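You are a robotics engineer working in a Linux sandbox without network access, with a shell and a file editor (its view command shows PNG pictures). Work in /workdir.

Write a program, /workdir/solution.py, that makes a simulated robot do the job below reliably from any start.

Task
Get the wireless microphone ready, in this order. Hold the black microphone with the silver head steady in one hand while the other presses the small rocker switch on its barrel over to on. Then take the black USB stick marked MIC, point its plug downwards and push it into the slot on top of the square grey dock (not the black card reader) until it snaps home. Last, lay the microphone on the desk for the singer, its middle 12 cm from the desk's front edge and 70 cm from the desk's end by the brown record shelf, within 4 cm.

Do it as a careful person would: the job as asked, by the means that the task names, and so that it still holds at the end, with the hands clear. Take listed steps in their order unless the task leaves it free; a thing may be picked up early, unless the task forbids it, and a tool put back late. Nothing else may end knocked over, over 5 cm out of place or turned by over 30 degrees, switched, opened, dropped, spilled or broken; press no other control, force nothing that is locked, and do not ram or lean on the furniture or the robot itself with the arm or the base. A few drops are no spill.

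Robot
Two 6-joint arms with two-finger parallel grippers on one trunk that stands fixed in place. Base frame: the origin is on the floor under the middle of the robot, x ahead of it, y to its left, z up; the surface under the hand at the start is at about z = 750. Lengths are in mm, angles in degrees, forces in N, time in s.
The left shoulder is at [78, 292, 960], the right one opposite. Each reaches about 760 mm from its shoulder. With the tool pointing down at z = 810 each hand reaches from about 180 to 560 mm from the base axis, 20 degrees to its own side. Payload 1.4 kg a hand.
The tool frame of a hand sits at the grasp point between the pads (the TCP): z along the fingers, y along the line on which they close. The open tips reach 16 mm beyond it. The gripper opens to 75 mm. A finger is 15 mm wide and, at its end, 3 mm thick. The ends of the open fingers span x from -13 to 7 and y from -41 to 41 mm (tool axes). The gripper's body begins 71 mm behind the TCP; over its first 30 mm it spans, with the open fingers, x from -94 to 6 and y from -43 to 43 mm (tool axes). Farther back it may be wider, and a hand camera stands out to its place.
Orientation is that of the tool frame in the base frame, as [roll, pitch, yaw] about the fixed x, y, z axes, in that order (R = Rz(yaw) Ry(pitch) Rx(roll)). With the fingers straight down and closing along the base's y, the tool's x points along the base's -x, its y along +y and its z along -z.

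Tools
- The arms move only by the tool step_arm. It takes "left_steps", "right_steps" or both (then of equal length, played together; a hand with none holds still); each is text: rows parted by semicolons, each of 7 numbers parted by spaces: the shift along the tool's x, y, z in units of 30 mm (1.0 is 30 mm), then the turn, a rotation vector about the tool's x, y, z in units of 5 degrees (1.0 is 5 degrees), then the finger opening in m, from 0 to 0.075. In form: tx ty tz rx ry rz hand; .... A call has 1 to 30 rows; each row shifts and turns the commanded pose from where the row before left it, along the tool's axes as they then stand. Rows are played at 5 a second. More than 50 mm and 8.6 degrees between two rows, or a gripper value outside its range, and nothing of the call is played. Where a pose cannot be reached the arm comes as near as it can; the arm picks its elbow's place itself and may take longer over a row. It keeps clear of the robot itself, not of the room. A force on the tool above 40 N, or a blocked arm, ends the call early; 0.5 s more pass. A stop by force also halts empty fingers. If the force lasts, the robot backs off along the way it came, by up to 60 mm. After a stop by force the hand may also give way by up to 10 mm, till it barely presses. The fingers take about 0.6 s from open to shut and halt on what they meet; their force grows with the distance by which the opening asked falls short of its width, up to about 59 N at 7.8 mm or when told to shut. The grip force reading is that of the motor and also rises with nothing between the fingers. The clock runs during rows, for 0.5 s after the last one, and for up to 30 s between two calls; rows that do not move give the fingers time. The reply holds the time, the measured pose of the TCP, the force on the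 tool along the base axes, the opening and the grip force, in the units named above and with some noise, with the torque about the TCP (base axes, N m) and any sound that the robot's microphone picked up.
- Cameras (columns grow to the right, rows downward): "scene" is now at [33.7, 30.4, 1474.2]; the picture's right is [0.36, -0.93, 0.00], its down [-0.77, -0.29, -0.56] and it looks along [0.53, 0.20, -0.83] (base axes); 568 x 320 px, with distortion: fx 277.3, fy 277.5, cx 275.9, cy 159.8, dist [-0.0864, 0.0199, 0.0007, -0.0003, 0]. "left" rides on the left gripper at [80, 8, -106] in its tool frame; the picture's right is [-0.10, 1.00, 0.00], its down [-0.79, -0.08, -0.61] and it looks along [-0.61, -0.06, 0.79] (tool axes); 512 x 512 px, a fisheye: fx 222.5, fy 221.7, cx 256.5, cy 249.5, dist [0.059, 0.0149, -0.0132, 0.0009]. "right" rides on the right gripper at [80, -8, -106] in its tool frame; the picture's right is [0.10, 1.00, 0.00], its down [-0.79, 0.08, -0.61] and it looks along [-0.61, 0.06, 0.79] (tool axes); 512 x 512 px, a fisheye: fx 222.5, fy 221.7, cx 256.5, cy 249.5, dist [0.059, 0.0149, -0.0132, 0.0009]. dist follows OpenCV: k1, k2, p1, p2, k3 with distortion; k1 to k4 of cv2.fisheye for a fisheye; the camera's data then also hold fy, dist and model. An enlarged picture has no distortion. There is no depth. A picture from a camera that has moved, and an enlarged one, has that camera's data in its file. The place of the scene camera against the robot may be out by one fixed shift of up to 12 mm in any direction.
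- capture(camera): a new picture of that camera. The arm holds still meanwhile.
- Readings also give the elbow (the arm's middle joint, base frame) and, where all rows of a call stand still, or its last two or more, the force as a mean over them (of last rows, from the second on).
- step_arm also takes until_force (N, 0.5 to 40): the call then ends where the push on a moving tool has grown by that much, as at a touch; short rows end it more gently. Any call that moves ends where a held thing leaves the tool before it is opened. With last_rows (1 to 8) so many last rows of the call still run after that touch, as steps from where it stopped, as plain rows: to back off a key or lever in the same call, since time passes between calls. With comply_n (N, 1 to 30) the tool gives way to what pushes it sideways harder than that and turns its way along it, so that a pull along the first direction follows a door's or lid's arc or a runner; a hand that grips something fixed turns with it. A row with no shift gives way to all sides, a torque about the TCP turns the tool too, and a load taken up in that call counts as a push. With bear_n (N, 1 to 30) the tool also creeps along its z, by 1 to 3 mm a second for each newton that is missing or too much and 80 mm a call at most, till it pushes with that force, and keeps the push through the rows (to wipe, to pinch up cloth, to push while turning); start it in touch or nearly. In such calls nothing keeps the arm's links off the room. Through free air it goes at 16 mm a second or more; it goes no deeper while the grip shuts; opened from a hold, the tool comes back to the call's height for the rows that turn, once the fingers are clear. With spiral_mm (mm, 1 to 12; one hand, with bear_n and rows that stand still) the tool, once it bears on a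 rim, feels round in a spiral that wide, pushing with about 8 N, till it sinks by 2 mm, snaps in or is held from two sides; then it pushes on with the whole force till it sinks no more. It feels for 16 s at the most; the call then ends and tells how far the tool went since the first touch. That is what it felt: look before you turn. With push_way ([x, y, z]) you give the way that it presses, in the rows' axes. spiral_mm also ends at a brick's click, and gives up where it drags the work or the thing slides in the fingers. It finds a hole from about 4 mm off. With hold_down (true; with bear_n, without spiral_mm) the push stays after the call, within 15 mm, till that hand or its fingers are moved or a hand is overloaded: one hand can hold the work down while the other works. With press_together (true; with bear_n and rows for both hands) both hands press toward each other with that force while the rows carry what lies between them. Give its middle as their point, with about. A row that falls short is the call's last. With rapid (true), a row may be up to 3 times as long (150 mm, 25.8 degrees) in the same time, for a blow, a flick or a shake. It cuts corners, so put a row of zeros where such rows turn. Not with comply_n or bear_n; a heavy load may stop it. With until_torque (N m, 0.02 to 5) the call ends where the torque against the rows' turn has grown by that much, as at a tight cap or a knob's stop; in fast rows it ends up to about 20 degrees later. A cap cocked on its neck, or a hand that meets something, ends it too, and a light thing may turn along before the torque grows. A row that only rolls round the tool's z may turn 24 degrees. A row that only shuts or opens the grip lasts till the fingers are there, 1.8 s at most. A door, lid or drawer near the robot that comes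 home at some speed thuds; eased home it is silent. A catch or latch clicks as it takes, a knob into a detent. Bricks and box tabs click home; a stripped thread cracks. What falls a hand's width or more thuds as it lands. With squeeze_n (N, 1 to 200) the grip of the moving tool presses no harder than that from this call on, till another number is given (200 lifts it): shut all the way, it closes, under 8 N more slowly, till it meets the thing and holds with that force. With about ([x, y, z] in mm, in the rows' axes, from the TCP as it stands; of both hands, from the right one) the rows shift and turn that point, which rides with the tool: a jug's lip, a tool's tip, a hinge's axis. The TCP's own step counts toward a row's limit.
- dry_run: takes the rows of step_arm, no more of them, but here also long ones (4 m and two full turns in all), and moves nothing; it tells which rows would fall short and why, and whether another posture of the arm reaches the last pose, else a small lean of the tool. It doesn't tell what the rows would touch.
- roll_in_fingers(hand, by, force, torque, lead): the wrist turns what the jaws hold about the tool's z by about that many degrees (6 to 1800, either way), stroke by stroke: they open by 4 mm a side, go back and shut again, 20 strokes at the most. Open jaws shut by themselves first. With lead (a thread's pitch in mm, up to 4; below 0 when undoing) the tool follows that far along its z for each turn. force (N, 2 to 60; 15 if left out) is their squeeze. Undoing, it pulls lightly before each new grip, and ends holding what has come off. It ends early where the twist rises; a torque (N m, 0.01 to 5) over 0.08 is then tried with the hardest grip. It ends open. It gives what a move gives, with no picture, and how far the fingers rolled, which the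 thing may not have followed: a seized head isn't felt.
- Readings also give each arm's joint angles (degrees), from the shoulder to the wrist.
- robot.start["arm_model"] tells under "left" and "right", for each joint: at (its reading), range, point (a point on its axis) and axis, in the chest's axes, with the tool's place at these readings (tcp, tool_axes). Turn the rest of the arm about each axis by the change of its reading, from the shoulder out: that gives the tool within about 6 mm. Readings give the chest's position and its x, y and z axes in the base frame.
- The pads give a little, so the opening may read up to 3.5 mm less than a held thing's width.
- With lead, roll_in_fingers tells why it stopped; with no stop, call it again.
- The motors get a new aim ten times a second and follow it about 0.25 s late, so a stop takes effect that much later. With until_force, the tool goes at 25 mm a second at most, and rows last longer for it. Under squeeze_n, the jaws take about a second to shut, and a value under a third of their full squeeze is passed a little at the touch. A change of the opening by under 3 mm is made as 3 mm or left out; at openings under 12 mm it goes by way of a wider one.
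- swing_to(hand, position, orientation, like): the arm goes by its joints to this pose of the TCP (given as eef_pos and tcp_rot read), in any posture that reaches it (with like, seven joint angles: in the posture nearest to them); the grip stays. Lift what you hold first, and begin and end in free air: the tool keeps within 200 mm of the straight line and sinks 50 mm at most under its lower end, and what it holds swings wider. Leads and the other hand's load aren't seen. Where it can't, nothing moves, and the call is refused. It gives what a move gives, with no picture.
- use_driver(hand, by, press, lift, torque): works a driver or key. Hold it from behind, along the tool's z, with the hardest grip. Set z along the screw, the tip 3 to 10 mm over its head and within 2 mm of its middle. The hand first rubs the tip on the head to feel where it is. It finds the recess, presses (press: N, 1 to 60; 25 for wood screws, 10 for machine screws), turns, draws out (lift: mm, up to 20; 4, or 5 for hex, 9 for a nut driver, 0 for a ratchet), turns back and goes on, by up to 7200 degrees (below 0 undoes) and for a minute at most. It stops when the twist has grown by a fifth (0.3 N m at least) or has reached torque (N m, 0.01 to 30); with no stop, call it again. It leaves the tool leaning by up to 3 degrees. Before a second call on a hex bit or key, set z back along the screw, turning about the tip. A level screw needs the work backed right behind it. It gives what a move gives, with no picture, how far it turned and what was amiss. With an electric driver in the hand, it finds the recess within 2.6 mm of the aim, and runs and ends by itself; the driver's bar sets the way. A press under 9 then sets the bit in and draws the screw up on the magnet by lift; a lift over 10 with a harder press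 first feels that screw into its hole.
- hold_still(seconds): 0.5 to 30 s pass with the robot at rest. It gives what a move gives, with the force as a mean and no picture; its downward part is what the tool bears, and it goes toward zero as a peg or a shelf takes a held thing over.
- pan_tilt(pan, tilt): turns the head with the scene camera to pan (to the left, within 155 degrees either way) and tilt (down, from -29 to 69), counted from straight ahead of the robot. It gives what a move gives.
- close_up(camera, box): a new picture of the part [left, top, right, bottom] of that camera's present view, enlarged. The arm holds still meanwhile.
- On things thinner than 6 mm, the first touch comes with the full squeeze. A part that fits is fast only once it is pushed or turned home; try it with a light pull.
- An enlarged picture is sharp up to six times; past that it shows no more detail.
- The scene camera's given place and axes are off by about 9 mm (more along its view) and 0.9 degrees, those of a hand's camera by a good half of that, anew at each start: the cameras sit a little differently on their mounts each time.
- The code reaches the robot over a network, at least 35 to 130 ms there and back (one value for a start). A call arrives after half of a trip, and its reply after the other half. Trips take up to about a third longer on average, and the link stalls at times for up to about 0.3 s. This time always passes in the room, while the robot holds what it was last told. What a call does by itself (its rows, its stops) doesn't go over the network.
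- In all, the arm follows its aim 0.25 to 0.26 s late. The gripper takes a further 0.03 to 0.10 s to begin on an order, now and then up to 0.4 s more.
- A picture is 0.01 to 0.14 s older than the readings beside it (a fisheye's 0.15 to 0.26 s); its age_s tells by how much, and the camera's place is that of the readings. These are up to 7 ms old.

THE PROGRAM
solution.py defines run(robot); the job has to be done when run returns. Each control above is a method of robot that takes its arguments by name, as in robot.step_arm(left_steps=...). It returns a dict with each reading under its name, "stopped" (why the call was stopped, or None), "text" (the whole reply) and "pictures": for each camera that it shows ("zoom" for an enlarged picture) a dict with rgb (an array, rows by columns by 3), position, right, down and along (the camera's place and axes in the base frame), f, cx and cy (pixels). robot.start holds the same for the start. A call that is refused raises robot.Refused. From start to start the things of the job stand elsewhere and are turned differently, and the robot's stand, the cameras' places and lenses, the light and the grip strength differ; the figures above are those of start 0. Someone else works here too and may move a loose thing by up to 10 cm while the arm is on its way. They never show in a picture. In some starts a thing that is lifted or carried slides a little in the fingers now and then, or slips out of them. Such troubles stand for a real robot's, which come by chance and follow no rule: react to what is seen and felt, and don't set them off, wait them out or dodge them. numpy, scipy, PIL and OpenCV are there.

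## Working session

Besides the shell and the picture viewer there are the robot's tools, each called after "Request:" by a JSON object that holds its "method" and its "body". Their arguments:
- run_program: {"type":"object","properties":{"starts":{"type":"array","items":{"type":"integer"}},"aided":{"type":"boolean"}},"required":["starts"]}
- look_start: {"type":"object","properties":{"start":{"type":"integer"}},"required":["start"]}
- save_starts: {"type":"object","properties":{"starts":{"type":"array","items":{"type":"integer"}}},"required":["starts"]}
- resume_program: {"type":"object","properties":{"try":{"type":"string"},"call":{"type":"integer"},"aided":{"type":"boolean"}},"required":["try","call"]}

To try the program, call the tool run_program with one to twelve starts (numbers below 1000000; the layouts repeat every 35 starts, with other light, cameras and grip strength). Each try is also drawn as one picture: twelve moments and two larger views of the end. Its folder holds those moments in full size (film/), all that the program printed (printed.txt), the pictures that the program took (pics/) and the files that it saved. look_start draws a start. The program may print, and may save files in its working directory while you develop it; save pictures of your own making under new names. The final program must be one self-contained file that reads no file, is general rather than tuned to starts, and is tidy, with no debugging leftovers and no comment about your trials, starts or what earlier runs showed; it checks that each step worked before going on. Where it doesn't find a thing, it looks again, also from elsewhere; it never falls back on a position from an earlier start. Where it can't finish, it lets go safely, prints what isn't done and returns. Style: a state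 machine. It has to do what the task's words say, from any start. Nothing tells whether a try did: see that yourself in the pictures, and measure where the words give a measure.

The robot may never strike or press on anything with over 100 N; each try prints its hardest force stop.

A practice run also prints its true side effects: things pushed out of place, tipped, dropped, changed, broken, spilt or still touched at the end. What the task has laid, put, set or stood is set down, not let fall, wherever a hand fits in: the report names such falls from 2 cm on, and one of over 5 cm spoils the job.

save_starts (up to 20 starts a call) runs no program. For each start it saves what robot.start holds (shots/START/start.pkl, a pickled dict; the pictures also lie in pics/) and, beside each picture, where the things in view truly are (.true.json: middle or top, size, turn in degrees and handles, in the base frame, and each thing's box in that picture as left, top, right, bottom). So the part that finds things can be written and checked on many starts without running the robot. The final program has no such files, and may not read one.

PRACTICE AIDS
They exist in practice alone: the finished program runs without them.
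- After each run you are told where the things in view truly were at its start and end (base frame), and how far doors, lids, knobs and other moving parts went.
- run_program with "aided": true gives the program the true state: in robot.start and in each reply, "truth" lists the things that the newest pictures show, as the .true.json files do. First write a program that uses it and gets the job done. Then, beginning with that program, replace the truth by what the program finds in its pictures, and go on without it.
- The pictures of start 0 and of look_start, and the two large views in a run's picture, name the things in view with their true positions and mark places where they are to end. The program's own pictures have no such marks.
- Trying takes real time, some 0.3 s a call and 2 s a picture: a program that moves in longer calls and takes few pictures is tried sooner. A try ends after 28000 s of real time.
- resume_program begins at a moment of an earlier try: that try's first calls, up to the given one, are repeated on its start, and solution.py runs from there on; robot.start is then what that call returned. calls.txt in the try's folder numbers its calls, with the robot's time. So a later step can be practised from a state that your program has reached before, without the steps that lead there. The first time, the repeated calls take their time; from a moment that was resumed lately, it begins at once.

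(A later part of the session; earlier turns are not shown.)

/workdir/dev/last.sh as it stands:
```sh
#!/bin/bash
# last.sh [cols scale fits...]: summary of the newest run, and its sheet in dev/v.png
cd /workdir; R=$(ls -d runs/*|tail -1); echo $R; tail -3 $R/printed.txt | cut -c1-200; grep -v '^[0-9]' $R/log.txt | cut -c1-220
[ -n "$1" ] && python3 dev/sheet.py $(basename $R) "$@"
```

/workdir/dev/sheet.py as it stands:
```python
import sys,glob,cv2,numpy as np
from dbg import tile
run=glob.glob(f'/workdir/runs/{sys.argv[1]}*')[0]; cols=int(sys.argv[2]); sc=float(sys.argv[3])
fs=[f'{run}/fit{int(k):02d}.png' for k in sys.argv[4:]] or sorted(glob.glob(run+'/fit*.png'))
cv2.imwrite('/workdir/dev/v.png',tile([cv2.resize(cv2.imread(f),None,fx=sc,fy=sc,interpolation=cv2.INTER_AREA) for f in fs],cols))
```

Request:
{"method": "resume_program", "body": {"try": "032_start0", "call": 17, "aided": true}}

```text
start 0: the program ran to its end; ended at 200 s after 122 calls; force stops 0; side effects: none; picture: runs/034_start0/film.png
truly, at the start (base frame, mm): wireless microphone middle [557.0, 137.0, 772.0], turned -135.0 degrees; microphone switch middle [552.0, 159.0, 787.0], turned to -10.0 degrees (shut -10.0, open 10.0); usb dock middle [638.0, -63.0, 766.0], turned 92.0 degrees; desk front top [173.0, -315.0, 750.0], turned -135.0 degrees; pitch wheel middle [417.0, -368.0, 790.0], turned to -0.0 degrees (shut -40.0, open 40.0); modulation wheel middle [396.0, -389.0, 790.0], turned to -0.0 degrees (shut 0.0, open 80.0); volume slider middle [374.0, -412.0, 813.0], slid to 22.0 (shut 0.0, open 44.0); octave down button middle [461.0, -409.0, 807.0], slid to -0.0 (shut 0.0, open 2.0); octave up button middle [440.0, -431.0, 807.0], slid to -0.0 (shut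 0.0, open 2.0); first octave c key middle [358.0, -442.0, 799.0], turned to -0.0 degrees (shut 0.0, open 3.0); midi keyboard power switch middle [418.0, -454.0, 808.0], turned to 10.0 degrees (shut -10.0, open 10.0); first octave d key middle [341.0, -462.0, 799.0], turned to -0.0 degrees (shut 0.0, open 3.0); first octave c sharp key middle [373.0, -473.0, 804.0], turned to -0.0 degrees (shut 0.0, open 3.0); first octave e key middle [322.0, -480.0, 799.0], turned to -0.0 degrees (shut 0.0, open 3.0); first octave d sharp key middle [353.0, -494.0, 804.0], turned to -0.0 degrees (shut 0.0, open 3.0); first octave f key middle [307.0, -493.0, 799.0], turned to -0.0 degrees (shut 0.0, open 3.0)
truly, at the end (base frame, mm): wireless microphone middle [557.0, 137.0, 772.0], turned -135.0 degrees; microphone switch middle [552.0, 159.0, 787.0], turned to -10.0 degrees (shut -10.0, open 10.0); usb dock middle [638.0, -63.0, 766.0], turned 92.0 degrees; desk front top [173.0, -315.0, 750.0], turned -135.0 degrees; first octave b key middle [254.0, -548.0, 799.0], turned to -0.0 degrees (shut 0.0, open 3.0); first octave a key middle [273.0, -531.0, 799.0], turned to -0.0 degrees (shut 0.0, open 3.0); second octave c key middle [242.0, -563.0, 799.0], turned to -0.0 degrees (shut 0.0, open 3.0); first octave g key middle [291.0, -512.0, 799.0], turned to -0.0 degrees (shut 0.0, open 3.0); first octave a sharp key middle [286.0, -564.0, 804.0], turned to -0.0 degrees (shut 0.0, open 3.0); first octave g sharp key middle [305.0, -544.0, 804.0], turned to -0.0 degrees (shut 0.0, open 3.0); second octave d key middle [224.0, -583.0, 799.0], turned to -0.0 degrees (shut 0.0, open 3.0); second octave c sharp key middle [257.0, -594.0, 804.0], turned to -0.0 degrees (shut 0.0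, open 3.0); first octave f key middle [307.0, -493.0, 799.0], turned to -0.0 degrees (shut 0.0, open 3.0); first octave f sharp key middle [324.0, -524.0, 804.0], turned to -0.0 degrees (shut 0.0, open 3.0); second octave e key middle [205.0, -601.0, 799.0], turned to -0.0 degrees (shut 0.0, open 3.0); second octave d sharp key middle [237.0, -615.0, 804.0], turned to -0.0 degrees (shut 0.0, open 3.0)
truly, parts that move: microphone switch turns from -10 (shut) to 10 (open) degrees: -10 at the start, -10 to -10 on the way, -10 at the end; pitch wheel turns from -40 (shut) to 40 (open) degrees: -0 at the start, -0 to -0 on the way, -0 at the end; modulation wheel turns from 0 (shut) to 80 (open) degrees: -0 at the start, -0 to -0 on the way, -0 at the end; volume slider slides from 0 (shut) to 44 (open) mm: 22 at the start, 22 to 22 on the way, 22 at the end; octave down button slides from 0 (shut) to 2 (open) mm: -0 at the start, -0 to -0 on the way, -0 at the end; octave up button slides from 0 (shut) to 2 (open) mm: -0 at the start, -0 to -0 on the way, -0 at the end; first octave c key turns from 0 (shut) to 3 (open) degrees: -0 at the start, -0 to -0 on the way, -0 at the end; midi keyboard power switch turns from -10 (shut) to 10 (open) degrees: 10 at the start, 10 to 10 on the way, 10 at the end
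```

```bash
cd /workdir && dev/last.sh | grep -v "  fit"; grep "  fit" runs/034*/log.txt | awk '{printf "%s ",$4}'
```

```text
runs/034_start0
== snap 0 take_mic call 17 t 40.0
# right -35 8 tip [ 4.3 -3.3 14.8] heel 7.400946737489448 shift [  1.  -24.1   8.5] [-2.0, -4.7, 2.0] -0.007
# right -35 4 tip [ 4.8 -6.1 11.8] heel 4.302367306294627 shift [  1.  -24.3   8.1] [-1.8, -3.6, 2.4] -0.004
# right -35 0 tip [ 4.9 -6.1 10.2] heel 2.7299144222414498 shift [  0.9 -24.1   8. ] [-4.3, -5.1, 2.9] 0.001
# right -35 -4 tip [ 5.  -6.4  9.9] heel 2.3820073685200214 shift [  0.7 -24.8   7.8] [-2.7, -2.6, 4.3] 0.003
# right -35 -8 tip [ 4.8 -6.1 10.2] heel 2.617636204367386 shift [  0.7 -24.7   8.2] [-4.8, -5.8, 4.7] 0.008
# right 0 8 tip [-0.1  1.3  7.1] heel 6.360331716273095 shift [ -5.  -26.6  -2.1] [-6.8, -4.4, 0.6] 0.001
# right 0 4 tip [-1.3  0.1  1.4] heel 0.5385320821021651 shift [ -4.8 -26.   -2. ] [-2.5, -1.8, 2.0] -0.003
# right 0 0 tip [-0.7  0.6  0.2] heel -0.5323457968333969 shift [ -4.9 -26.2  -2.4] [4.3, 4.2, 1.7] -0.001
# right 0 -4 tip [-0.6  0.6  0.1] heel -0.6581072630068547 shift [ -5.1 -26.1  -2.4] [-6.1, -3.3, 2.6] -0.001
# right 0 -8 tip [-0.7  0.9 -0.6] heel -1.3305744321417023 shift [ -5.4 -25.9  -2.7] [0.1, 0.0, 4.4] 0.004
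# right 20 8 tip [-0.2  1.  10.6] heel 13.850753196758887 shift [  2.3 -17.4  -7.6] [1.9, 2.2, -0.3] -0.002
# right 20 4 tip [1.2 1.8 5.9] heel 9.258997226199995 shift [  2.7 -17.3  -6.9] [-0.9, 0.4, 1.9] 0.001
# right 20 0 tip [-0.9 -0.7 -0.6] heel 2.6124564214384236 shift [  2.5 -17.   -6.7] [-0.9, -1.2, 1.6] -0.001
# right 20 -4 tip [-0.8 -0.9 -5.4] heel -2.180338783394177 shift [  2.5 -16.8  -6.4] [-2.7, 0.7, 2.1] 0.0
# right 20 -8 tip [-0.8 -0.8 -5.4] heel -2.1872628203685736 shift [  2.6 -16.6  -6.2] [-1.3, -0.7, 4.7] 0.002
# right 40 8 tip [-0.7 -1.   7.2] heel 14.12830963897045 shift [  6.9 -17.2  -6.5] [0.3, -0.5, 2.0] 0.001
# right 40 4 tip [-1.8 -1.2  2.3] heel 9.144936598229151 shift [  7.  -17.1  -5.9] [0.7, -0.8, 1.3] -0.0
# right 40 0 tip [-1.6 -0.6 -2. ] heel 4.833858947975159 shift [  6.7 -16.6  -5.5] [-0.3, 0.0, 0.4] -0.002
# right 40 -4 tip [-1.4 -0.4 -3.7] heel 3.17302114180427 shift [  6.8 -16.6  -4.9] [0.6, 0.3, 3.3] -0.0
# right 40 -8 tip [-1.6 -0.2 -3.6] heel 3.2789393350834644 shift [  6.4 -16.1  -4.6] [-2.5, -1.9, 9.2] -0.001
# the left arm cannot reach that far
# left 40 8 tip [1.8 0.3 6.4] heel 13.235450347044093 shift [  3.1  -8.7 -12.6] [0.3, -0.3, 1.8] -0.008
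# left 40 4 tip [ 0.9 -0.5  2.6] heel 9.566267736684836 shift [  3.2  -8.8 -12.7] [-0.3, 0.5, 2.4] -0.002
# left 40 0 tip [ 1.3 -0.7  0.3] heel 7.277844382190779 shift [  3.5  -8.7 -12.6] [0.1, 1.3, 3.8] -0.001
# left 40 -4 tip [ 1.2 -0.7  0.2] heel 7.174962139090894 shift [  3.6  -8.8 -12.5] [-2.0, 1.9, 6.7] 0.002
# left 40 -8 tip [ 1.4 -0.7  0.2] heel 7.141312538133434 shift [  3.6  -8.8 -12.2] [-2.9, 4.4, 9.1] 0.001
0.87 0.90 0.89 0.90 0.90 0.90 0.89 0.83 0.76 0.77 0.74 0.70 0.75 0.71 0.80 0.95 0.93 0.94 0.93 0.95 0.94 0.73 0.77 0.87 0.89 0.83 0.81 0.82 0.81 0.72 0.64 0.49 0.45 0.45 0.45 
```

```bash
cd /workdir && wc -l src/*.py && cat src/p1_geometry.py
```

```text
  159 src/p1_geometry.py
  225 src/p2_vision.py
  206 src/p3_things.py
  248 src/p4_arm.py
  146 src/p5_plans.py
  259 src/p6_job.py
 1243 total
import cv2
import numpy as np
from scipy.spatial.distance import cdist
from scipy.spatial.transform import Rotation

DESK = 750.0
AHEAD, LEFT, UP = np.eye(3)


# ---------------------------------------------------------------- geometry

def unit(v):
    return v / np.linalg.norm(v, axis=-1, keepdims=True)


def heading(degrees):
    return np.array([np.cos(np.radians(degrees)), np.sin(np.radians(degrees)), 0.0])


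def bearing(v):
    return np.degrees(np.arctan2(v[1], v[0]))


def turn(vector):
    return Rotation.from_rotvec(vector, degrees=True).as_matrix()


class Pose:
    """A rigid transform: place p (mm) and axes R (columns)."""

    def __init__(self, p=(0, 0, 0), R=np.eye(3)):
        self.p, self.R = np.array(p, float), np.array(R, float)

    def __matmul__(self, other):
        if isinstance(other, Pose):
            return Pose(self.p + self.R @ other.p, self.R @ other.R)
        return np.asarray(other, float) @ self.R.T + self.p

    def inv(self):
        return Pose(-self.R.T @ self.p, self.R.T)

    def moved(self, shift, by=None):
        """Shifted, and turned about its own origin (base axes; mm, degrees)."""
        return Pose(self.p + shift, self.R if by is None else turn(by) @ self.R)

    def way_to(self, other):
        """The shift and turn that lead to the other pose."""
        return other.p - self.p, Rotation.from_matrix(other.R @ self.R.T).as_rotvec(degrees=True)

    def gap_to(self, other):
        return tuple(np.linalg.norm(part) for part in self.way_to(other))

    def line_to(self, other, mm=30.0, degrees=6.0):
        """Even steps that end at the other pose."""
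        shift, by = self.way_to(other)
        count = int(max(np.linalg.norm(shift) / mm, np.linalg.norm(by) / degrees)) + 1
        return [self.moved(shift * k / count, by * k / count) for k in range(1, count + 1)]


def flat(place, yaw):
    return Pose(place, turn(yaw * UP))


def leaning(way, side, lean, point, place):
    """A tool that points along way, leant toward side (its camera's side), with one of its points at a place."""
    c, s = np.cos(np.radians(lean)), np.sin(np.radians(lean))
    x, z = side * c + way * s, way * c - side * s
    R = np.column_stack([x, np.cross(z, x), z])
    return Pose(place - R @ point, R)


# ---------------------------------------------------------------- the arms' build

SHOULDERS = {"left": np.array([60.0, 300.0, 960.0]), "right": np.array([60.0, -300.0, 960.0])}
JOINT_LOW, JOINT_HIGH = np.array([-148, -88, 12, -88, -88, -118]), np.array([173, 118, 175, 88, 88, 118])
UPPER_ARM, FOREARM, FOREARM_BEND, WRIST_LINK = 264.0, np.hypot(245, 60), np.arctan2(60, 245), 74.1
STIFFNESS = np.array([80, 80, 80, 10, 10, 10]) * 1000 * np.radians(1) ** 2  # N mm for each square degree
FRICTION = np.array([0.12, 0.75, 0.25, 0.2, 0.2, 0.3])  # degrees that a joint trails before it moves
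WRIST = np.array([-44.0, 0.0, -166.3])
TIP, FINGER_END, HEEL = np.array([[1.0, 0.0, 16.0], [-3.5, 0.0, 16.3], [-10.8, 0.0, 16.8]])


def joints_for(side, tool):
    """Joint angles for a tool pose, or None out of reach."""
    x, z, wrist = tool.R[:, 0], tool.R[:, 2], tool @ WRIST - SHOULDERS[side]
    out = heading(bearing(wrist))
    across = np.array([-out[1], out[0], 0.0])
    pitch = np.arctan2(z[2], z @ out)
    far, high = wrist @ out - 20 - WRIST_LINK * np.cos(pitch), wrist[2] - WRIST_LINK * np.sin(pitch)
    span = np.hypot(far, high)
    if not 60 < span < UPPER_ARM + FOREARM:
        return None
    upper = np.arctan2(high, far) + np.arccos((UPPER_ARM ** 2 + span ** 2 - FOREARM ** 2) / (2 * UPPER_ARM * span))
    elbow = np.arccos((span ** 2 - UPPER_ARM ** 2 - FOREARM ** 2) / (2 * UPPER_ARM * FOREARM)) + FOREARM_BEND
    bend = (upper - elbow - pitch + np.pi) % (2 * np.pi) - np.pi
    roll = np.arctan2(x @ across, tool.R[:, 1] @ across)
    return np.degrees([np.arctan2(out[1], out[0]), np.pi / 2 - upper, elbow, bend, np.arcsin(z @ across), roll])


def tool_at(side, joints):
    """The tool pose for joint angles."""
    swing, lift, elbow, bend, yaw, roll = joints
    pose = flat(SHOULDERS[side], swing) @ Pose(20 * AHEAD, turn(lift * LEFT))
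    pose = pose @ Pose(UPPER_ARM * UP, turn(elbow * LEFT)) @ Pose((-60, 0, 245), turn(bend * LEFT))
    return pose @ Pose(WRIST_LINK * UP, turn(-yaw * AHEAD) @ turn(roll * UP)) @ Pose(-WRIST)


def levers(side, joints, point):
    """How far a point of the tool goes for a degree of each joint."""
    place = tool_at(side, joints) @ point
    return np.array([(tool_at(side, joints + nudge) @ point - place) / 0.01 for nudge in 0.01 * np.eye(6)])


def slack(side, *tools):
    """How many degrees the nearest joint stays from its end in these poses, with 3 mm of spare reach as one degree."""
    least = 90.0
    for tool in tools:
        joints = joints_for(side, tool)
        if joints is None:
            return -90.0
        spare = (UPPER_ARM + FOREARM) * (1 - np.cos((np.radians(joints[2]) - FOREARM_BEND) / 2))
        least = min(least, (joints - JOINT_LOW).min(), (JOINT_HIGH - joints).min(), spare / 3)
    return least


class Balls:
    """A body as a set of spheres, for clearances."""

    def __init__(self, centres=np.zeros((0, 3)), radii=np.zeros(0)):
        self.centres, self.radii = centres, radii

    @staticmethod
    def along(*chains):
        """From chains (first ball, last ball, count), each ball as x, y, z, radius."""
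        rows = np.vstack([np.linspace(first, last, count) for first, last, count in chains])
        return Balls(rows[:, :3], rows[:, 3])

    def at(self, pose):
        return Balls(pose @ self.centres, self.radii)

    def __add__(self, other):
        return Balls(np.vstack([self.centres, other.centres]), np.append(self.radii, other.radii))

    def gap(self, other):
        return (cdist(self.centres, other.centres) - self.radii[:, None] - other.radii).min(initial=999.0)

    def height(self):
        return (self.centres[:, 2] - self.radii).min() - DESK


def hand_body(opening):
    """The gripper with its camera and wrist, without the last 25 mm of the fingers."""
    chains = [((-44, 0, -105, 42), (-44, 0, -150, 34), 3), ((-44, 0, -180, 52), (-44, 0, -200, 52), 2),
              ((-10, 0, -115, 7), (70, 0, -115, 7), 8), ((88, -8, -116, 18), (88, 8, -116, 18), 2)]
    for sign in (-1, 1):
        near, far = sign * (opening / 2 + 4), sign * (opening / 2 + 13)
        chains += [((-4, near, -10, 5), (-7, far, -66, 14), 6), ((-26, near, -10, 5), (-68, far, -64, 13), 7),
                   ((-7, far, -70, 14), (-82, far, -70, 14), 6), ((-7, sign * 31, -80, 14), (-82, sign * 31, -80, 14), 6)]
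    return Balls.along(*chains)
```

```bash
cd /workdir && cat src/p2_vision.py src/p3_things.py
```

```text
# ---------------------------------------------------------------- fitting shapes to pictures

# How a part stands out from its surround, as (layer of the view, sense).
DARK, LIGHT, EITHER, BLACK, BY_BLACK = (0, 1), (0, -1), (0, 0), (1, 1), (1, 0)


class View:
    """A picture with its camera, whose given place is corrected by a pose."""

    def __init__(self, picture, correction=Pose()):
        self.rgb = picture["rgb"]
        self.eye = correction @ picture["position"]
        self.axes = np.array([picture["right"], picture["down"], picture["along"]], float) @ correction.R.T
        self.focal = np.array([picture["f"], picture.get("fy", picture["f"])])
        self.centre = np.array([picture["cx"], picture["cy"]])
        self.model, self.dist = picture.get("model"), picture.get("dist")
        self.grey = self.rgb.astype(np.float32).mean(axis=2)
        self.level = cv2.GaussianBlur(np.sqrt(self.grey + 4), (0, 0), 0.8)
        self.layers = self.level, self.unshadowed()

    def unshadowed(self):
        """A layer in which only black things are dark: shadows keep the desk's warm hue."""
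        hue = cv2.GaussianBlur(np.log((self.rgb[..., 0] + np.float32(3)) / (self.rgb[..., 2] + np.float32(3))), (0, 0), 1.5)
        dim, lit = np.percentile(self.level, [30, 85])
        desk = np.median(hue[self.level >= lit])
        warm = 2 + 3 * (hue - desk) / np.clip(desk - np.percentile(hue[self.level <= dim], 15), 0.12, 0.3)
        return 1.5 * cv2.GaussianBlur(np.clip(np.maximum(warm, 3 * self.level / lit - 1.9), 0, 1), (0, 0), 0.6)

    def project(self, points):
        q = (np.asarray(points, float) - self.eye) @ self.axes.T
        r = np.maximum(np.hypot(q[..., 0], q[..., 1]), 1e-9)
        if self.model == "fisheye":
            t = np.arctan2(r, q[..., 2])
            bent = t * np.polyval([*self.dist[::-1], 1], t * t)
        else:
            bent = r / np.maximum(q[..., 2], 1e-3)
            if self.model:
                bent = bent * np.polyval([self.dist[1], self.dist[0], 1], bent * bent)
        return q[..., :2] * (bent / r)[..., None] * self.focal + self.centre

    def ray(self, uv):
        """The line of sight through a pixel of an enlarged picture."""
        return unit(np.append((uv - self.centre) / self.focal, 1.0) @ self.axes)

    def at_height(self, point, height):
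        """Where the line of sight through a point meets that height."""
        return self.eye + (point - self.eye) * (height - self.eye[2]) / (point[2] - self.eye[2])

    def sample(self, image, uv):
        uv = np.asarray(uv, np.float32)
        flat = uv.reshape(-1, uv.shape[-2], 2)
        out = cv2.remap(image, flat[..., 0], flat[..., 1], cv2.INTER_LINEAR, borderMode=cv2.BORDER_REPLICATE)
        return out.reshape(uv.shape[:-1] + image.shape[2:])

    def shows(self, uv, margin=2):
        size = np.array(self.grey.shape[::-1])
        return np.all((uv >= margin) & (uv <= size - 1 - margin), axis=-1)

    def pixels_per_mm(self, point):
        return self.focal[0] / max((point - self.eye) @ self.axes[2], 30.0)


def rounded_box(low, high, radius=0.0):
    """Points whose hull is a box with rounded edges."""
    low, high = np.array(low, float), np.array(high, float)
    a, b = np.meshgrid(np.radians(np.linspace(0, 90, 5)), np.radians(np.linspace(0, 90, 5)))
    octant = np.stack([np.cos(a) * np.cos(b), np.sin(a) * np.cos(b), np.sin(b)], -1).reshape(-1, 3)
    signs = np.array([[x, y, z] for x in (-1, 1) for y in (-1, 1) for z in (-1, 1)])
    reach = (high - low) / 2 - radius + radius * octant
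    return np.unique(((low + high) / 2 + signs[:, None] * reach).reshape(-1, 3), axis=0)


def inside(uv, polygon, margin=0.0):
    """Which pixels lie in a convex polygon that has been widened by the margin."""
    side = unit(np.roll(polygon, -1, 0) - polygon)
    gap = uv[:, None] - polygon
    return np.all(gap[..., 0] * side[:, 1] - gap[..., 1] * side[:, 0] < margin, axis=1)


def hull(view, points):
    uv = view.project(points)
    order = cv2.convexHull(uv.astype(np.float32), returnPoints=False)[:, 0]
    return order, uv[order]


def trace(points, uv, spacing):
    """Even samples along a closed line, with their outward normals in the picture."""
    points, uv = np.vstack([points, points[:1]]), np.vstack([uv, uv[:1]])
    step = np.diff(uv, axis=0)
    length = np.hypot(*step.T) + 1e-9
    run = np.concatenate([[0], np.cumsum(length)])
    at = np.arange(spacing / 2, run[-1], spacing)
    k = np.searchsorted(run, at) - 1
    part = ((at - run[k]) / length[k])[:, None]
    sense = np.sign(np.sum(uv[:-1, 0] * uv[1:, 1] - uv[1:, 0] * uv[:-1, 1]))
    normal = sense * step[k, ::-1] * [1, -1] / length[k, None]
    return points[k] * (1 - part) + points[k + 1] * part, normal


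class Shape:
    """Convex solids and printed marks, each with its tone. A solid without a tone only hides the others."""

    def __init__(self, solids, marks=()):
        self.solids, self.marks = solids, marks

    def edges(self, view, pose, spacing, covers=()):
        hulls = [hull(view, pose @ points) for points, _ in self.solids]
        found = []
        for i, ((points, tone), (order, uv)) in enumerate(zip(self.solids, hulls)):
            if tone is None:
                continue
            X, normal = trace(points[order], uv, spacing)
            at = view.project(pose @ X)
            free = np.ones(len(X), bool)
            for j, (_, other) in enumerate(hulls):
                if j != i:
                    free &= ~inside(at, other, 1.0)
            found.append((X[free], normal[free], np.tile(tone, (free.sum(), 1))))
        for line, outward, tone in self.marks:
            X, normal = trace(line, view.project(pose @ line), spacing)
            free = np.sum(unit(pose.inv() @ view.eye - X) * outward(X), axis=1) > 0.15
            found.append((X[free], normal[free], np.tile(tone, (free.sum(), 1))))
        X, normal, tone = (np.concatenate(column) for column in zip(*found))
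        at = view.project(pose @ X)
        free = np.ones(len(X), bool)
        for cover in covers:
            free &= ~inside(at, hull(view, cover)[1], 4.0)
        return X[free], normal[free], tone[free]


def rises(view, uv, normal, tone, steps, span):
    """How much the picture changes in the expected sense over a span of steps along the samples' normals."""
    across, layer, sense = uv[:, None] + steps[:, None] * normal[:, None], tone[:, :1], tone[:, 1:]
    profile = np.choose(layer, [view.sample(image, across) for image in view.layers])
    change = profile[:, span:] - profile[:, :-span]
    return np.where(sense, change * sense, np.abs(change))


def nearest_edges(view, uv, normal, tone, reach):
    """For each sample: how far along its normal the best edge lies, and how strong that is."""
    s = np.arange(-reach - 1.5, reach + 1.6, 0.5)
    slope = rises(view, uv, normal, tone, s, 4) / 2
    s, left, mid, right = s[3:-3], slope[:, :-2], slope[:, 1:-1], slope[:, 2:]
    merit = np.sqrt(np.maximum(mid, 0)) * np.exp(-0.5 * (s / reach) ** 2) * ((mid >= left) & (mid > right))
    rows, k = np.arange(len(uv)), merit.argmax(axis=1)
    left, mid, right = left[rows, k], mid[rows, k], right[rows, k]
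    fine = 0.25 * (left - right) / np.minimum(left - 2 * mid + right, -1e-6)
    return s[k] + np.clip(fine, -0.5, 0.5), np.where(merit[rows, k] > 0, mid, 0)


def refine(view, shape, pose, guess, spread, covers=(), reaches=(2, 1.4, 1, 0.7, 0.5)):
    """Fits the shape's edges to the picture. spread: how far the guess may be off along and about its axes."""
    prior = np.kron(np.eye(2), guess.R.T) / np.array(spread, float)[:, None]
    for reach in np.maximum(2, np.array(reaches) * view.pixels_per_mm(pose.p)):
        X, normal, tone = shape.edges(view, pose, 4.0, covers)
        uv = view.project(pose @ X)
        X, uv, normal, tone = (column[view.shows(uv)] for column in (X, uv, normal, tone))
        if len(X) < 12:
            return pose, 0.0
        gap, strength = nearest_edges(view, uv, normal, tone, reach)
        slope = np.column_stack([
            np.sum((view.project(pose.moved(d[:3], d[3:]) @ X) - uv) * normal, axis=1) / 0.01
            for d in 0.01 * np.eye(6)])
        trust = np.clip(strength / 0.4, 0, 1)
        off, step = np.concatenate(guess.way_to(pose)), np.zeros(6)
        for width in (reach, reach / 2, reach / 3, reach / 4):
            weight = trust / (1 + ((gap - slope @ step) / width) ** 2) ** 2 / max(4.0, reach ** 2)
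            system = slope.T @ (slope * weight[:, None]) + prior.T @ prior
            step = np.linalg.solve(system, slope.T @ (gap * weight) - prior.T @ prior @ off)
        pose = pose.moved(step[:3], step[3:])
    change = rises(view, view.project(pose @ X), normal, tone, np.array([-reach, reach]), 1)
    return pose, float(np.mean(np.tanh(change / 0.6)))


def search(view, shape, guesses, radius, covers=(), keep=3, grain=1.2):
    """Slides each guess over the picture by up to radius (mm); gives the poses whose edges agree best."""
    density = view.pixels_per_mm(np.mean([guess.p for guess in guesses], axis=0))
    scale = min(1.0, 1 / (grain * density))
    r = int(radius * density * scale) + 1
    fields = []
    for image in view.layers:
        small = cv2.GaussianBlur(cv2.resize(image, None, fx=scale, fy=scale, interpolation=cv2.INTER_AREA), (0, 0), 1)
        slopes = np.gradient(small)
        fields.append([np.pad(slope / (np.hypot(*slopes) + 0.25), 2 * r) for slope in slopes])
    found = []
    for guess in guesses:
        X, normal, tone = shape.edges(view, guess, 2.5 / scale, covers)
        corners = np.rint((view.project(guess @ X) + 0.5) * scale - 0.5).astype(int) + r
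        total = np.zeros((2 * r + 1, 2 * r + 1), np.float32)
        for (u, v), (nu, nv), (layer, sense) in zip(corners, normal.astype(np.float32), tone.tolist()):
            down, right = fields[layer]
            if 0 <= u < right.shape[1] - 2 * r and 0 <= v < right.shape[0] - 2 * r:
                window = np.s_[v:v + 2 * r + 1, u:u + 2 * r + 1]
                agree = nu * right[window] + nv * down[window]
                total += agree * sense if sense else np.abs(agree)
        v, u = np.unravel_index(total.argmax(), total.shape)
        sight = view.ray(view.project(guess.p) + (np.array([u, v]) - r) / scale)
        place = view.eye + sight * np.linalg.norm(guess.p - view.eye)
        found.append((total.max() / max(len(X), 1), Pose(place, guess.R)))
    return [pose for _, pose in sorted(found, key=lambda item: -item[0])[:keep]]


def locate(view, shape, guess, spread, radius, covers=(), tries=40):
    """The pose near the guess that fits the picture best, and the share of its edges that were found."""
    dice = np.random.default_rng(0)
    best, score = guess, -1.0
    for share, count in ((1.0, tries), (0.6, tries // 2), (0.25, tries // 2)):
        draws = np.vstack([np.zeros(6), dice.uniform(-1.7, 1.7, (count, 6))]) * spread * share
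        sight = unit(best.p - view.eye)
        guesses = [best.moved(sight * (sight @ guess.R @ d[:3]), guess.R @ d[3:]) for d in draws]
        for start in search(view, shape, guesses, radius, covers, grain=0.8):
            pose, fit = refine(view, shape, start, guess, spread, covers)
            if fit > score:
                best, score = pose, fit
    return best, score


def recognise(view, shape, guesses, spread, radius):
    """The same from many guesses at a thing on the desk, whose height is known."""
    starts = search(view, shape, guesses, radius)
    fits = [locate(view, shape, Pose(view.at_height(start.p, guesses[0].p[2]), start.R), spread, radius / 3, tries=16)
            for start in starts]
    return max(fits, key=lambda fit: fit[1])


# ---------------------------------------------------------------- the things

def lathe(*profile):
    """Points of a round body about the x axis, from (x, radius) pairs."""
    return np.array([(x, *r * heading(a)[:2]) for x, r in profile for a in range(0, 360, 10)])


def printed(corners, height, tone):
    return np.array([(x, y, height) for x, y in corners]), lambda points: UP, tone


def oblong(left, right, low, high):
    return [(left, low), (right, low), (right, high), (left, high)]


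def arc(x, half_x, half_y, first, last):
    return [(x + half_x * heading(a)[0], half_y * heading(a)[1]) for a in np.linspace(first, last, 17)]


# The microphone: x runs to its head, z to its switch.
MIC = Shape([(lathe((-97.5, 13), (-96.8, 14.5), (-95, 15.1), (6, 17.1)), BLACK), (lathe((5, 17.1), (45.5, 21.2)), BLACK),
             (lathe((45.5, 22.4), (50, 25.6), (82, 25.6), (99, 16), (102.5, 8)), None)],
            [(lathe((45.5, 21.2)), lambda points: unit(points * [0, 1, 1]), BY_BLACK)] * 2)
MIC_BODY = Balls.along(((-84, 0, 0, 16), (40, 0, 0, 21), 10), ((62, 0, 0, 26), (74, 0, 0, 26), 2))
SWITCH = np.array([-21.5, 0.0, 19.0])
PRESS_POINT = np.array([-15.5, 0.0, 22.0])
MIC_LAMP = np.array([4.5, 0.0, 17.8])


def rocker(angle):
    """The switch as it stands out of the barrel."""
    top = Pose((-21.5, 0, 15.8), turn(angle * LEFT)) @ [(x, y, 5.2) for x, y in oblong(-8, 8, -4.3, 4.3)]
    foot = [(x, y, 16.4) for x, y in oblong(-29.8, -13.2, -4.5, 4.5)]
    return Shape([(np.vstack([top, foot]), EITHER)], [(top, lambda points: UP, EITHER)])


SWITCH_OFF, SWITCH_ON = rocker(-10), rocker(10)

# The stick: x runs to its plug, z out of its label.
LETTER_M = [(5.5, 4.6), (3.7, 4.6), (3.7, -3.1), (1.7, 4.6), (0.2, 4.6), (-1.9, -3.1), (-1.9, 4.6), (-3.6, 4.6),
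            (-3.6, -4.6), (-0.9, -4.6), (0.9, 2.1), (2.8, -4.6), (5.5, -4.6)]
LETTER_C = arc(-13, -4.75, 4.85, 32, 328) + arc(-13, -2.6, 3.05, 328, 32)
STICK = Shape([(rounded_box([-27, -9.5, -4.5], [15, 9.5, 4.5], 1.5), DARK), (rounded_box([14, -6, -2.25], [27, 6, 2.25]), DARK)],
              [printed(letter, 4.6, LIGHT) for letter in (LETTER_M, oblong(-7.25, -5.35, -4.6, 4.6), LETTER_C)])
STICK_BODY = Balls.along(((-20, 0, 0, 10), (20, 0, 0, 10), 5))

# The dock: its origin is the slot, y runs to its back, away from the words "label to back".
WORDS = [oblong(left, right, -23.1, -19.5) for left, right in ((-19.4, -5.3), (-2.7, 2.8), (5.3, 19.2))]
DOCK = Shape([(rounded_box([-35, -35, -27.5], [35, 35, 0], 5.7), DARK)],
             [printed(oblong(-6.4, 6.4, -2.6, 2.6), 0, DARK)] + [printed(word, 0, LIGHT) for word in WORDS])
DOCK_LAMP = np.array([20.2, 17.5, 0.0])
DOCK_BODY = Balls.along(*[((-23, y, -13, 14), (23, y, -13, 14), 4) for y in (-23, -8, 8, 23)])


def mic_lying(place, yaw, roll=0.0):
    return flat((place[0], place[1], DESK + 21.5), yaw) @ Pose(R=turn(-4 * LEFT) @ turn(roll * AHEAD))


def stick_lying(place, yaw, roll=0):
    return flat((place[0], place[1], DESK + (9.5 if roll % 180 else 4.5)), yaw) @ Pose(R=turn(roll * AHEAD))


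def roll_of(pose):
    return np.degrees(np.arctan2(pose.R[2, 1], pose.R[2, 2]))


def patch(view, pose, left, right, low, high, height):
    """The colours on an oblong of a thing."""
    x, y = np.meshgrid(np.linspace(left, right, 24), np.linspace(low, high, 8))
    points = np.stack([x, y, np.full_like(x, height)], axis=-1)
    return view.sample(view.rgb, view.project(pose @ points)).reshape(-1, 3).astype(float)


def is_lit(view, lamp):
    """Whether there is a spot within a few millimetres of this place that outshines its surround."""
    size = view.pixels_per_mm(lamp)
    u, v = np.meshgrid(*[np.linspace(-9, 9, 37)] * 2)
    glow = view.sample(cv2.GaussianBlur(view.grey, (0, 0), 0.3 * size), view.project(lamp) + size * np.stack([u, v], axis=-1))
    return glow[np.hypot(u, v) < 5].max() > max(170, 1.7 * np.median(glow))


def find_switch(view, mic, state, rolls):
    """The microphone, slid and rolled by one of these angles to where its switch is seen; and how well that fits."""
    guesses = [mic @ Pose(R=turn(roll * AHEAD)) for roll in rolls]
    guesses = [guess for guess in guesses if guess.R[:, 2] @ unit(view.eye - guess @ SWITCH) > 0]
    fits = [refine(view, state, start, guess, (4, 1, 1, 4, 0.3, 0.3), reaches=(1, 0.7, 0.5))
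            for guess in guesses for start in search(view, state, [guess], 4, grain=0.4)]
    return max(fits, key=lambda fit: fit[1], default=(mic, 0.0))


def find_mic(view, place):
    """Only a black barrel with a lighter head counts."""
    guesses = [mic_lying(view.at_height(place, DESK + 21.5), yaw) for yaw in range(0, 360, 8)]
    mic, score = recognise(view, MIC, guesses, (20, 20, 20, 0.1, 1.5, 4), 70)
    mic = Pose(view.at_height(mic.p, DESK + 21.5), mic.R)
    barrel, head = (np.percentile(patch(view, mic, *span, -8, 8, 0), share) for span, share in (((-90, 30), 80), ((58, 88), 50)))
    return mic, score if barrel < min(0.8 * head, 0.45 * np.percentile(view.grey, 70)) else 0.0


def find_stick(view, place):
    """Only a black stick counts, and only one with the right label unless that faces away."""
    best, score = None, 0.0
    for roll in (0, 180, 90, -90):
        guesses = [stick_lying(place, yaw, roll) for yaw in range(0, 360, 10)]
        stick, fit = recognise(view, STICK, guesses, (20, 20, 15, 1, 1, 5), 18) if abs(roll) != 90 else \
            recognise(view, STICK, guesses, (20, 15, 20, 1, 5, 1), 18)
        top = patch(view, flat(stick.p, bearing(stick.R[:, 0])), -24, 12, -3, 3, guesses[0].p[2] - DESK).max(axis=1)
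        lettered = np.ptp(np.percentile(top, [15, 85])) > 0.2 * np.median(view.grey)
        if np.percentile(top, 15) < 0.42 * np.median(view.grey) and lettered == (roll == 0) and fit > score:
            best, score = stick_lying(view.at_height(stick.p, guesses[0].p[2]), bearing(stick.R[:, 0]), roll), fit
        if score > 0.75:
            break
    return best, score


def find_dock(view, place):
    """Only a box with words beside its slot counts, and not a black one."""
    guesses = [flat(view.at_height(place, DESK + 18) + 11 * UP, yaw) for yaw in range(0, 360, 10)]
    dock, score = recognise(view, DOCK, guesses, (20, 20, 15, 8, 8, 5), 35)
    turned = [dock @ flat((0, 0, 0), yaw) for yaw in (0, 90, 180, 270)]
    dock = max(turned, key=lambda pose: np.ptp(np.percentile(patch(view, pose, -18, 18, -24, -19, 0).sum(axis=1), [20, 90])))
    dock, score = locate(view, DOCK, dock, (20, 20, 15, 8, 8, 5), 4)
    black = np.median(patch(view, dock, -20, 20, 6, 26, 0)) < 0.25 * np.percentile(view.grey, 70)
    height = DESK + 27.5 * dock.R[2, 2] + 33 * np.abs(dock.R[2, :2]).sum()
    return Pose(view.at_height(dock.p, height), dock.R), 0.0 if black else score


# ---------------------------------------------------------------- the desk, from the head's camera

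def disc(mm, cell):
    return cv2.getStructuringElement(cv2.MORPH_ELLIPSE, (int(mm / cell) | 1,) * 2)


class Desk:
    """The desk's top as seen from above: its corner by the shelf, and what is dark on it."""

    CELL = 3.0

    def __init__(self, view):
        x, y = np.meshgrid(np.arange(100, 1300, self.CELL), np.arange(-700, 800, self.CELL), indexing="ij")
        self.grid = np.stack([x, y, np.full_like(x, DESK)], axis=-1)
        uv = view.project(self.grid)
        shown = view.shows(uv)
        self.corner = self.find_corner(np.log(view.sample(view.grey, uv) + 25), shown)
        light = view.sample(view.rgb, uv).max(axis=2).astype(np.float32)
        bare = cv2.blur(cv2.morphologyEx(light, cv2.MORPH_CLOSE, np.ones((41, 41))), (9, 9))
        self.on_top = shown & (self.margin(self.grid) > 4)
        self.darkness = np.clip(1 - light / np.maximum(bare, 1), 0, 1) * self.on_top
        self.black = (light < 0.33 * np.percentile(light[self.on_top], 70)) & self.on_top

    def find_corner(self, level, shown):
        """The corner's frame: x runs along the front edge away from the shelf's end, y into the desk."""
        slope = np.stack(np.gradient(cv2.GaussianBlur(level, (0, 0), 1.2)), axis=-1)
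        strong = shown & (np.hypot(slope[..., 0], slope[..., 1]) > 0.02)
        places, slope = self.grid[strong][:, :2], slope[strong]

        def brightest_step(angles, chosen):
            lines = []
            for angle in angles:
                normal = heading(angle)[:2]
                rise = slope[chosen] @ normal
                rise = np.clip(rise, 0, 0.2) * (rise > 0.95 * np.hypot(*slope[chosen].T))
                votes = np.convolve(np.bincount((places[chosen] @ normal + 2000).astype(int), rise, 4000), np.hanning(11), "same")
                lines.append((votes.max(), angle, votes.argmax() - 1999.5))
            return max(lines)[1:]

        inward, front = brightest_step(np.arange(-80, 10, 0.5), np.hypot(*places.T) < 1000)
        depth = places @ heading(inward)[:2] - front
        along, end = brightest_step(np.arange(-3, 3.1, 0.5) + inward - 90, (depth > 10) & (depth < 350))
        corner = np.linalg.solve([heading(inward)[:2], heading(along)[:2]], [front, end])
        return flat((*corner, DESK), inward - 90)

    def margin(self, points):
        """How far points lie inside the front edge and the end."""
        return (self.corner.inv() @ points)[..., :2].min(axis=-1)

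    def spots(self, length, width, count, grey=False):
        """The places within reach that look most like a black or grey oblong of that size."""
        near = np.s_[:250, 60:410]
        grid, likeness = self.grid[near], self.darkness[near]
        if grey:
            likeness = np.exp(-((likeness - 0.6) / 0.13) ** 2)
        u, v = np.mgrid[-36:37, -36:37] * self.CELL
        merit = np.zeros_like(likeness)
        for c, s, _ in map(heading, range(0, 180, 12)):
            beyond = np.maximum(np.abs(u * c + v * s) - length / 2, np.abs(v * c - u * s) - width / 2)
            body, ring = beyond < 0, (beyond > 4) & (beyond < 16)
            merit = np.maximum(merit, cv2.filter2D(likeness, -1, np.float32(body / body.sum() - 0.7 * ring / ring.sum())))
        merit *= self.on_top[near]
        for _ in range(count):
            place = grid.reshape(-1, 3)[merit.argmax()]
            yield place
            merit[np.linalg.norm(grid - place, axis=-1) < length * 0.6] = 0

    def clutter(self, known):
        """Black things other than the known ones, as balls; wide ones count as taller."""
        found = Balls()
        for width, radius, stride in ((24, 13, 4), (130, 38, 10)):
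            core = cv2.erode(cv2.morphologyEx(self.black.astype(np.uint8), cv2.MORPH_OPEN, disc(width, self.CELL)),
                             disc(1.5 * radius, self.CELL))
            centres = self.grid[::stride, ::stride][core[::stride, ::stride] > 0] + radius * UP
            centres = centres[(cdist(centres, known.centres) - known.radii).min(axis=1) > 16]
            found += Balls(centres, np.full(len(centres), radius))
        return found
```

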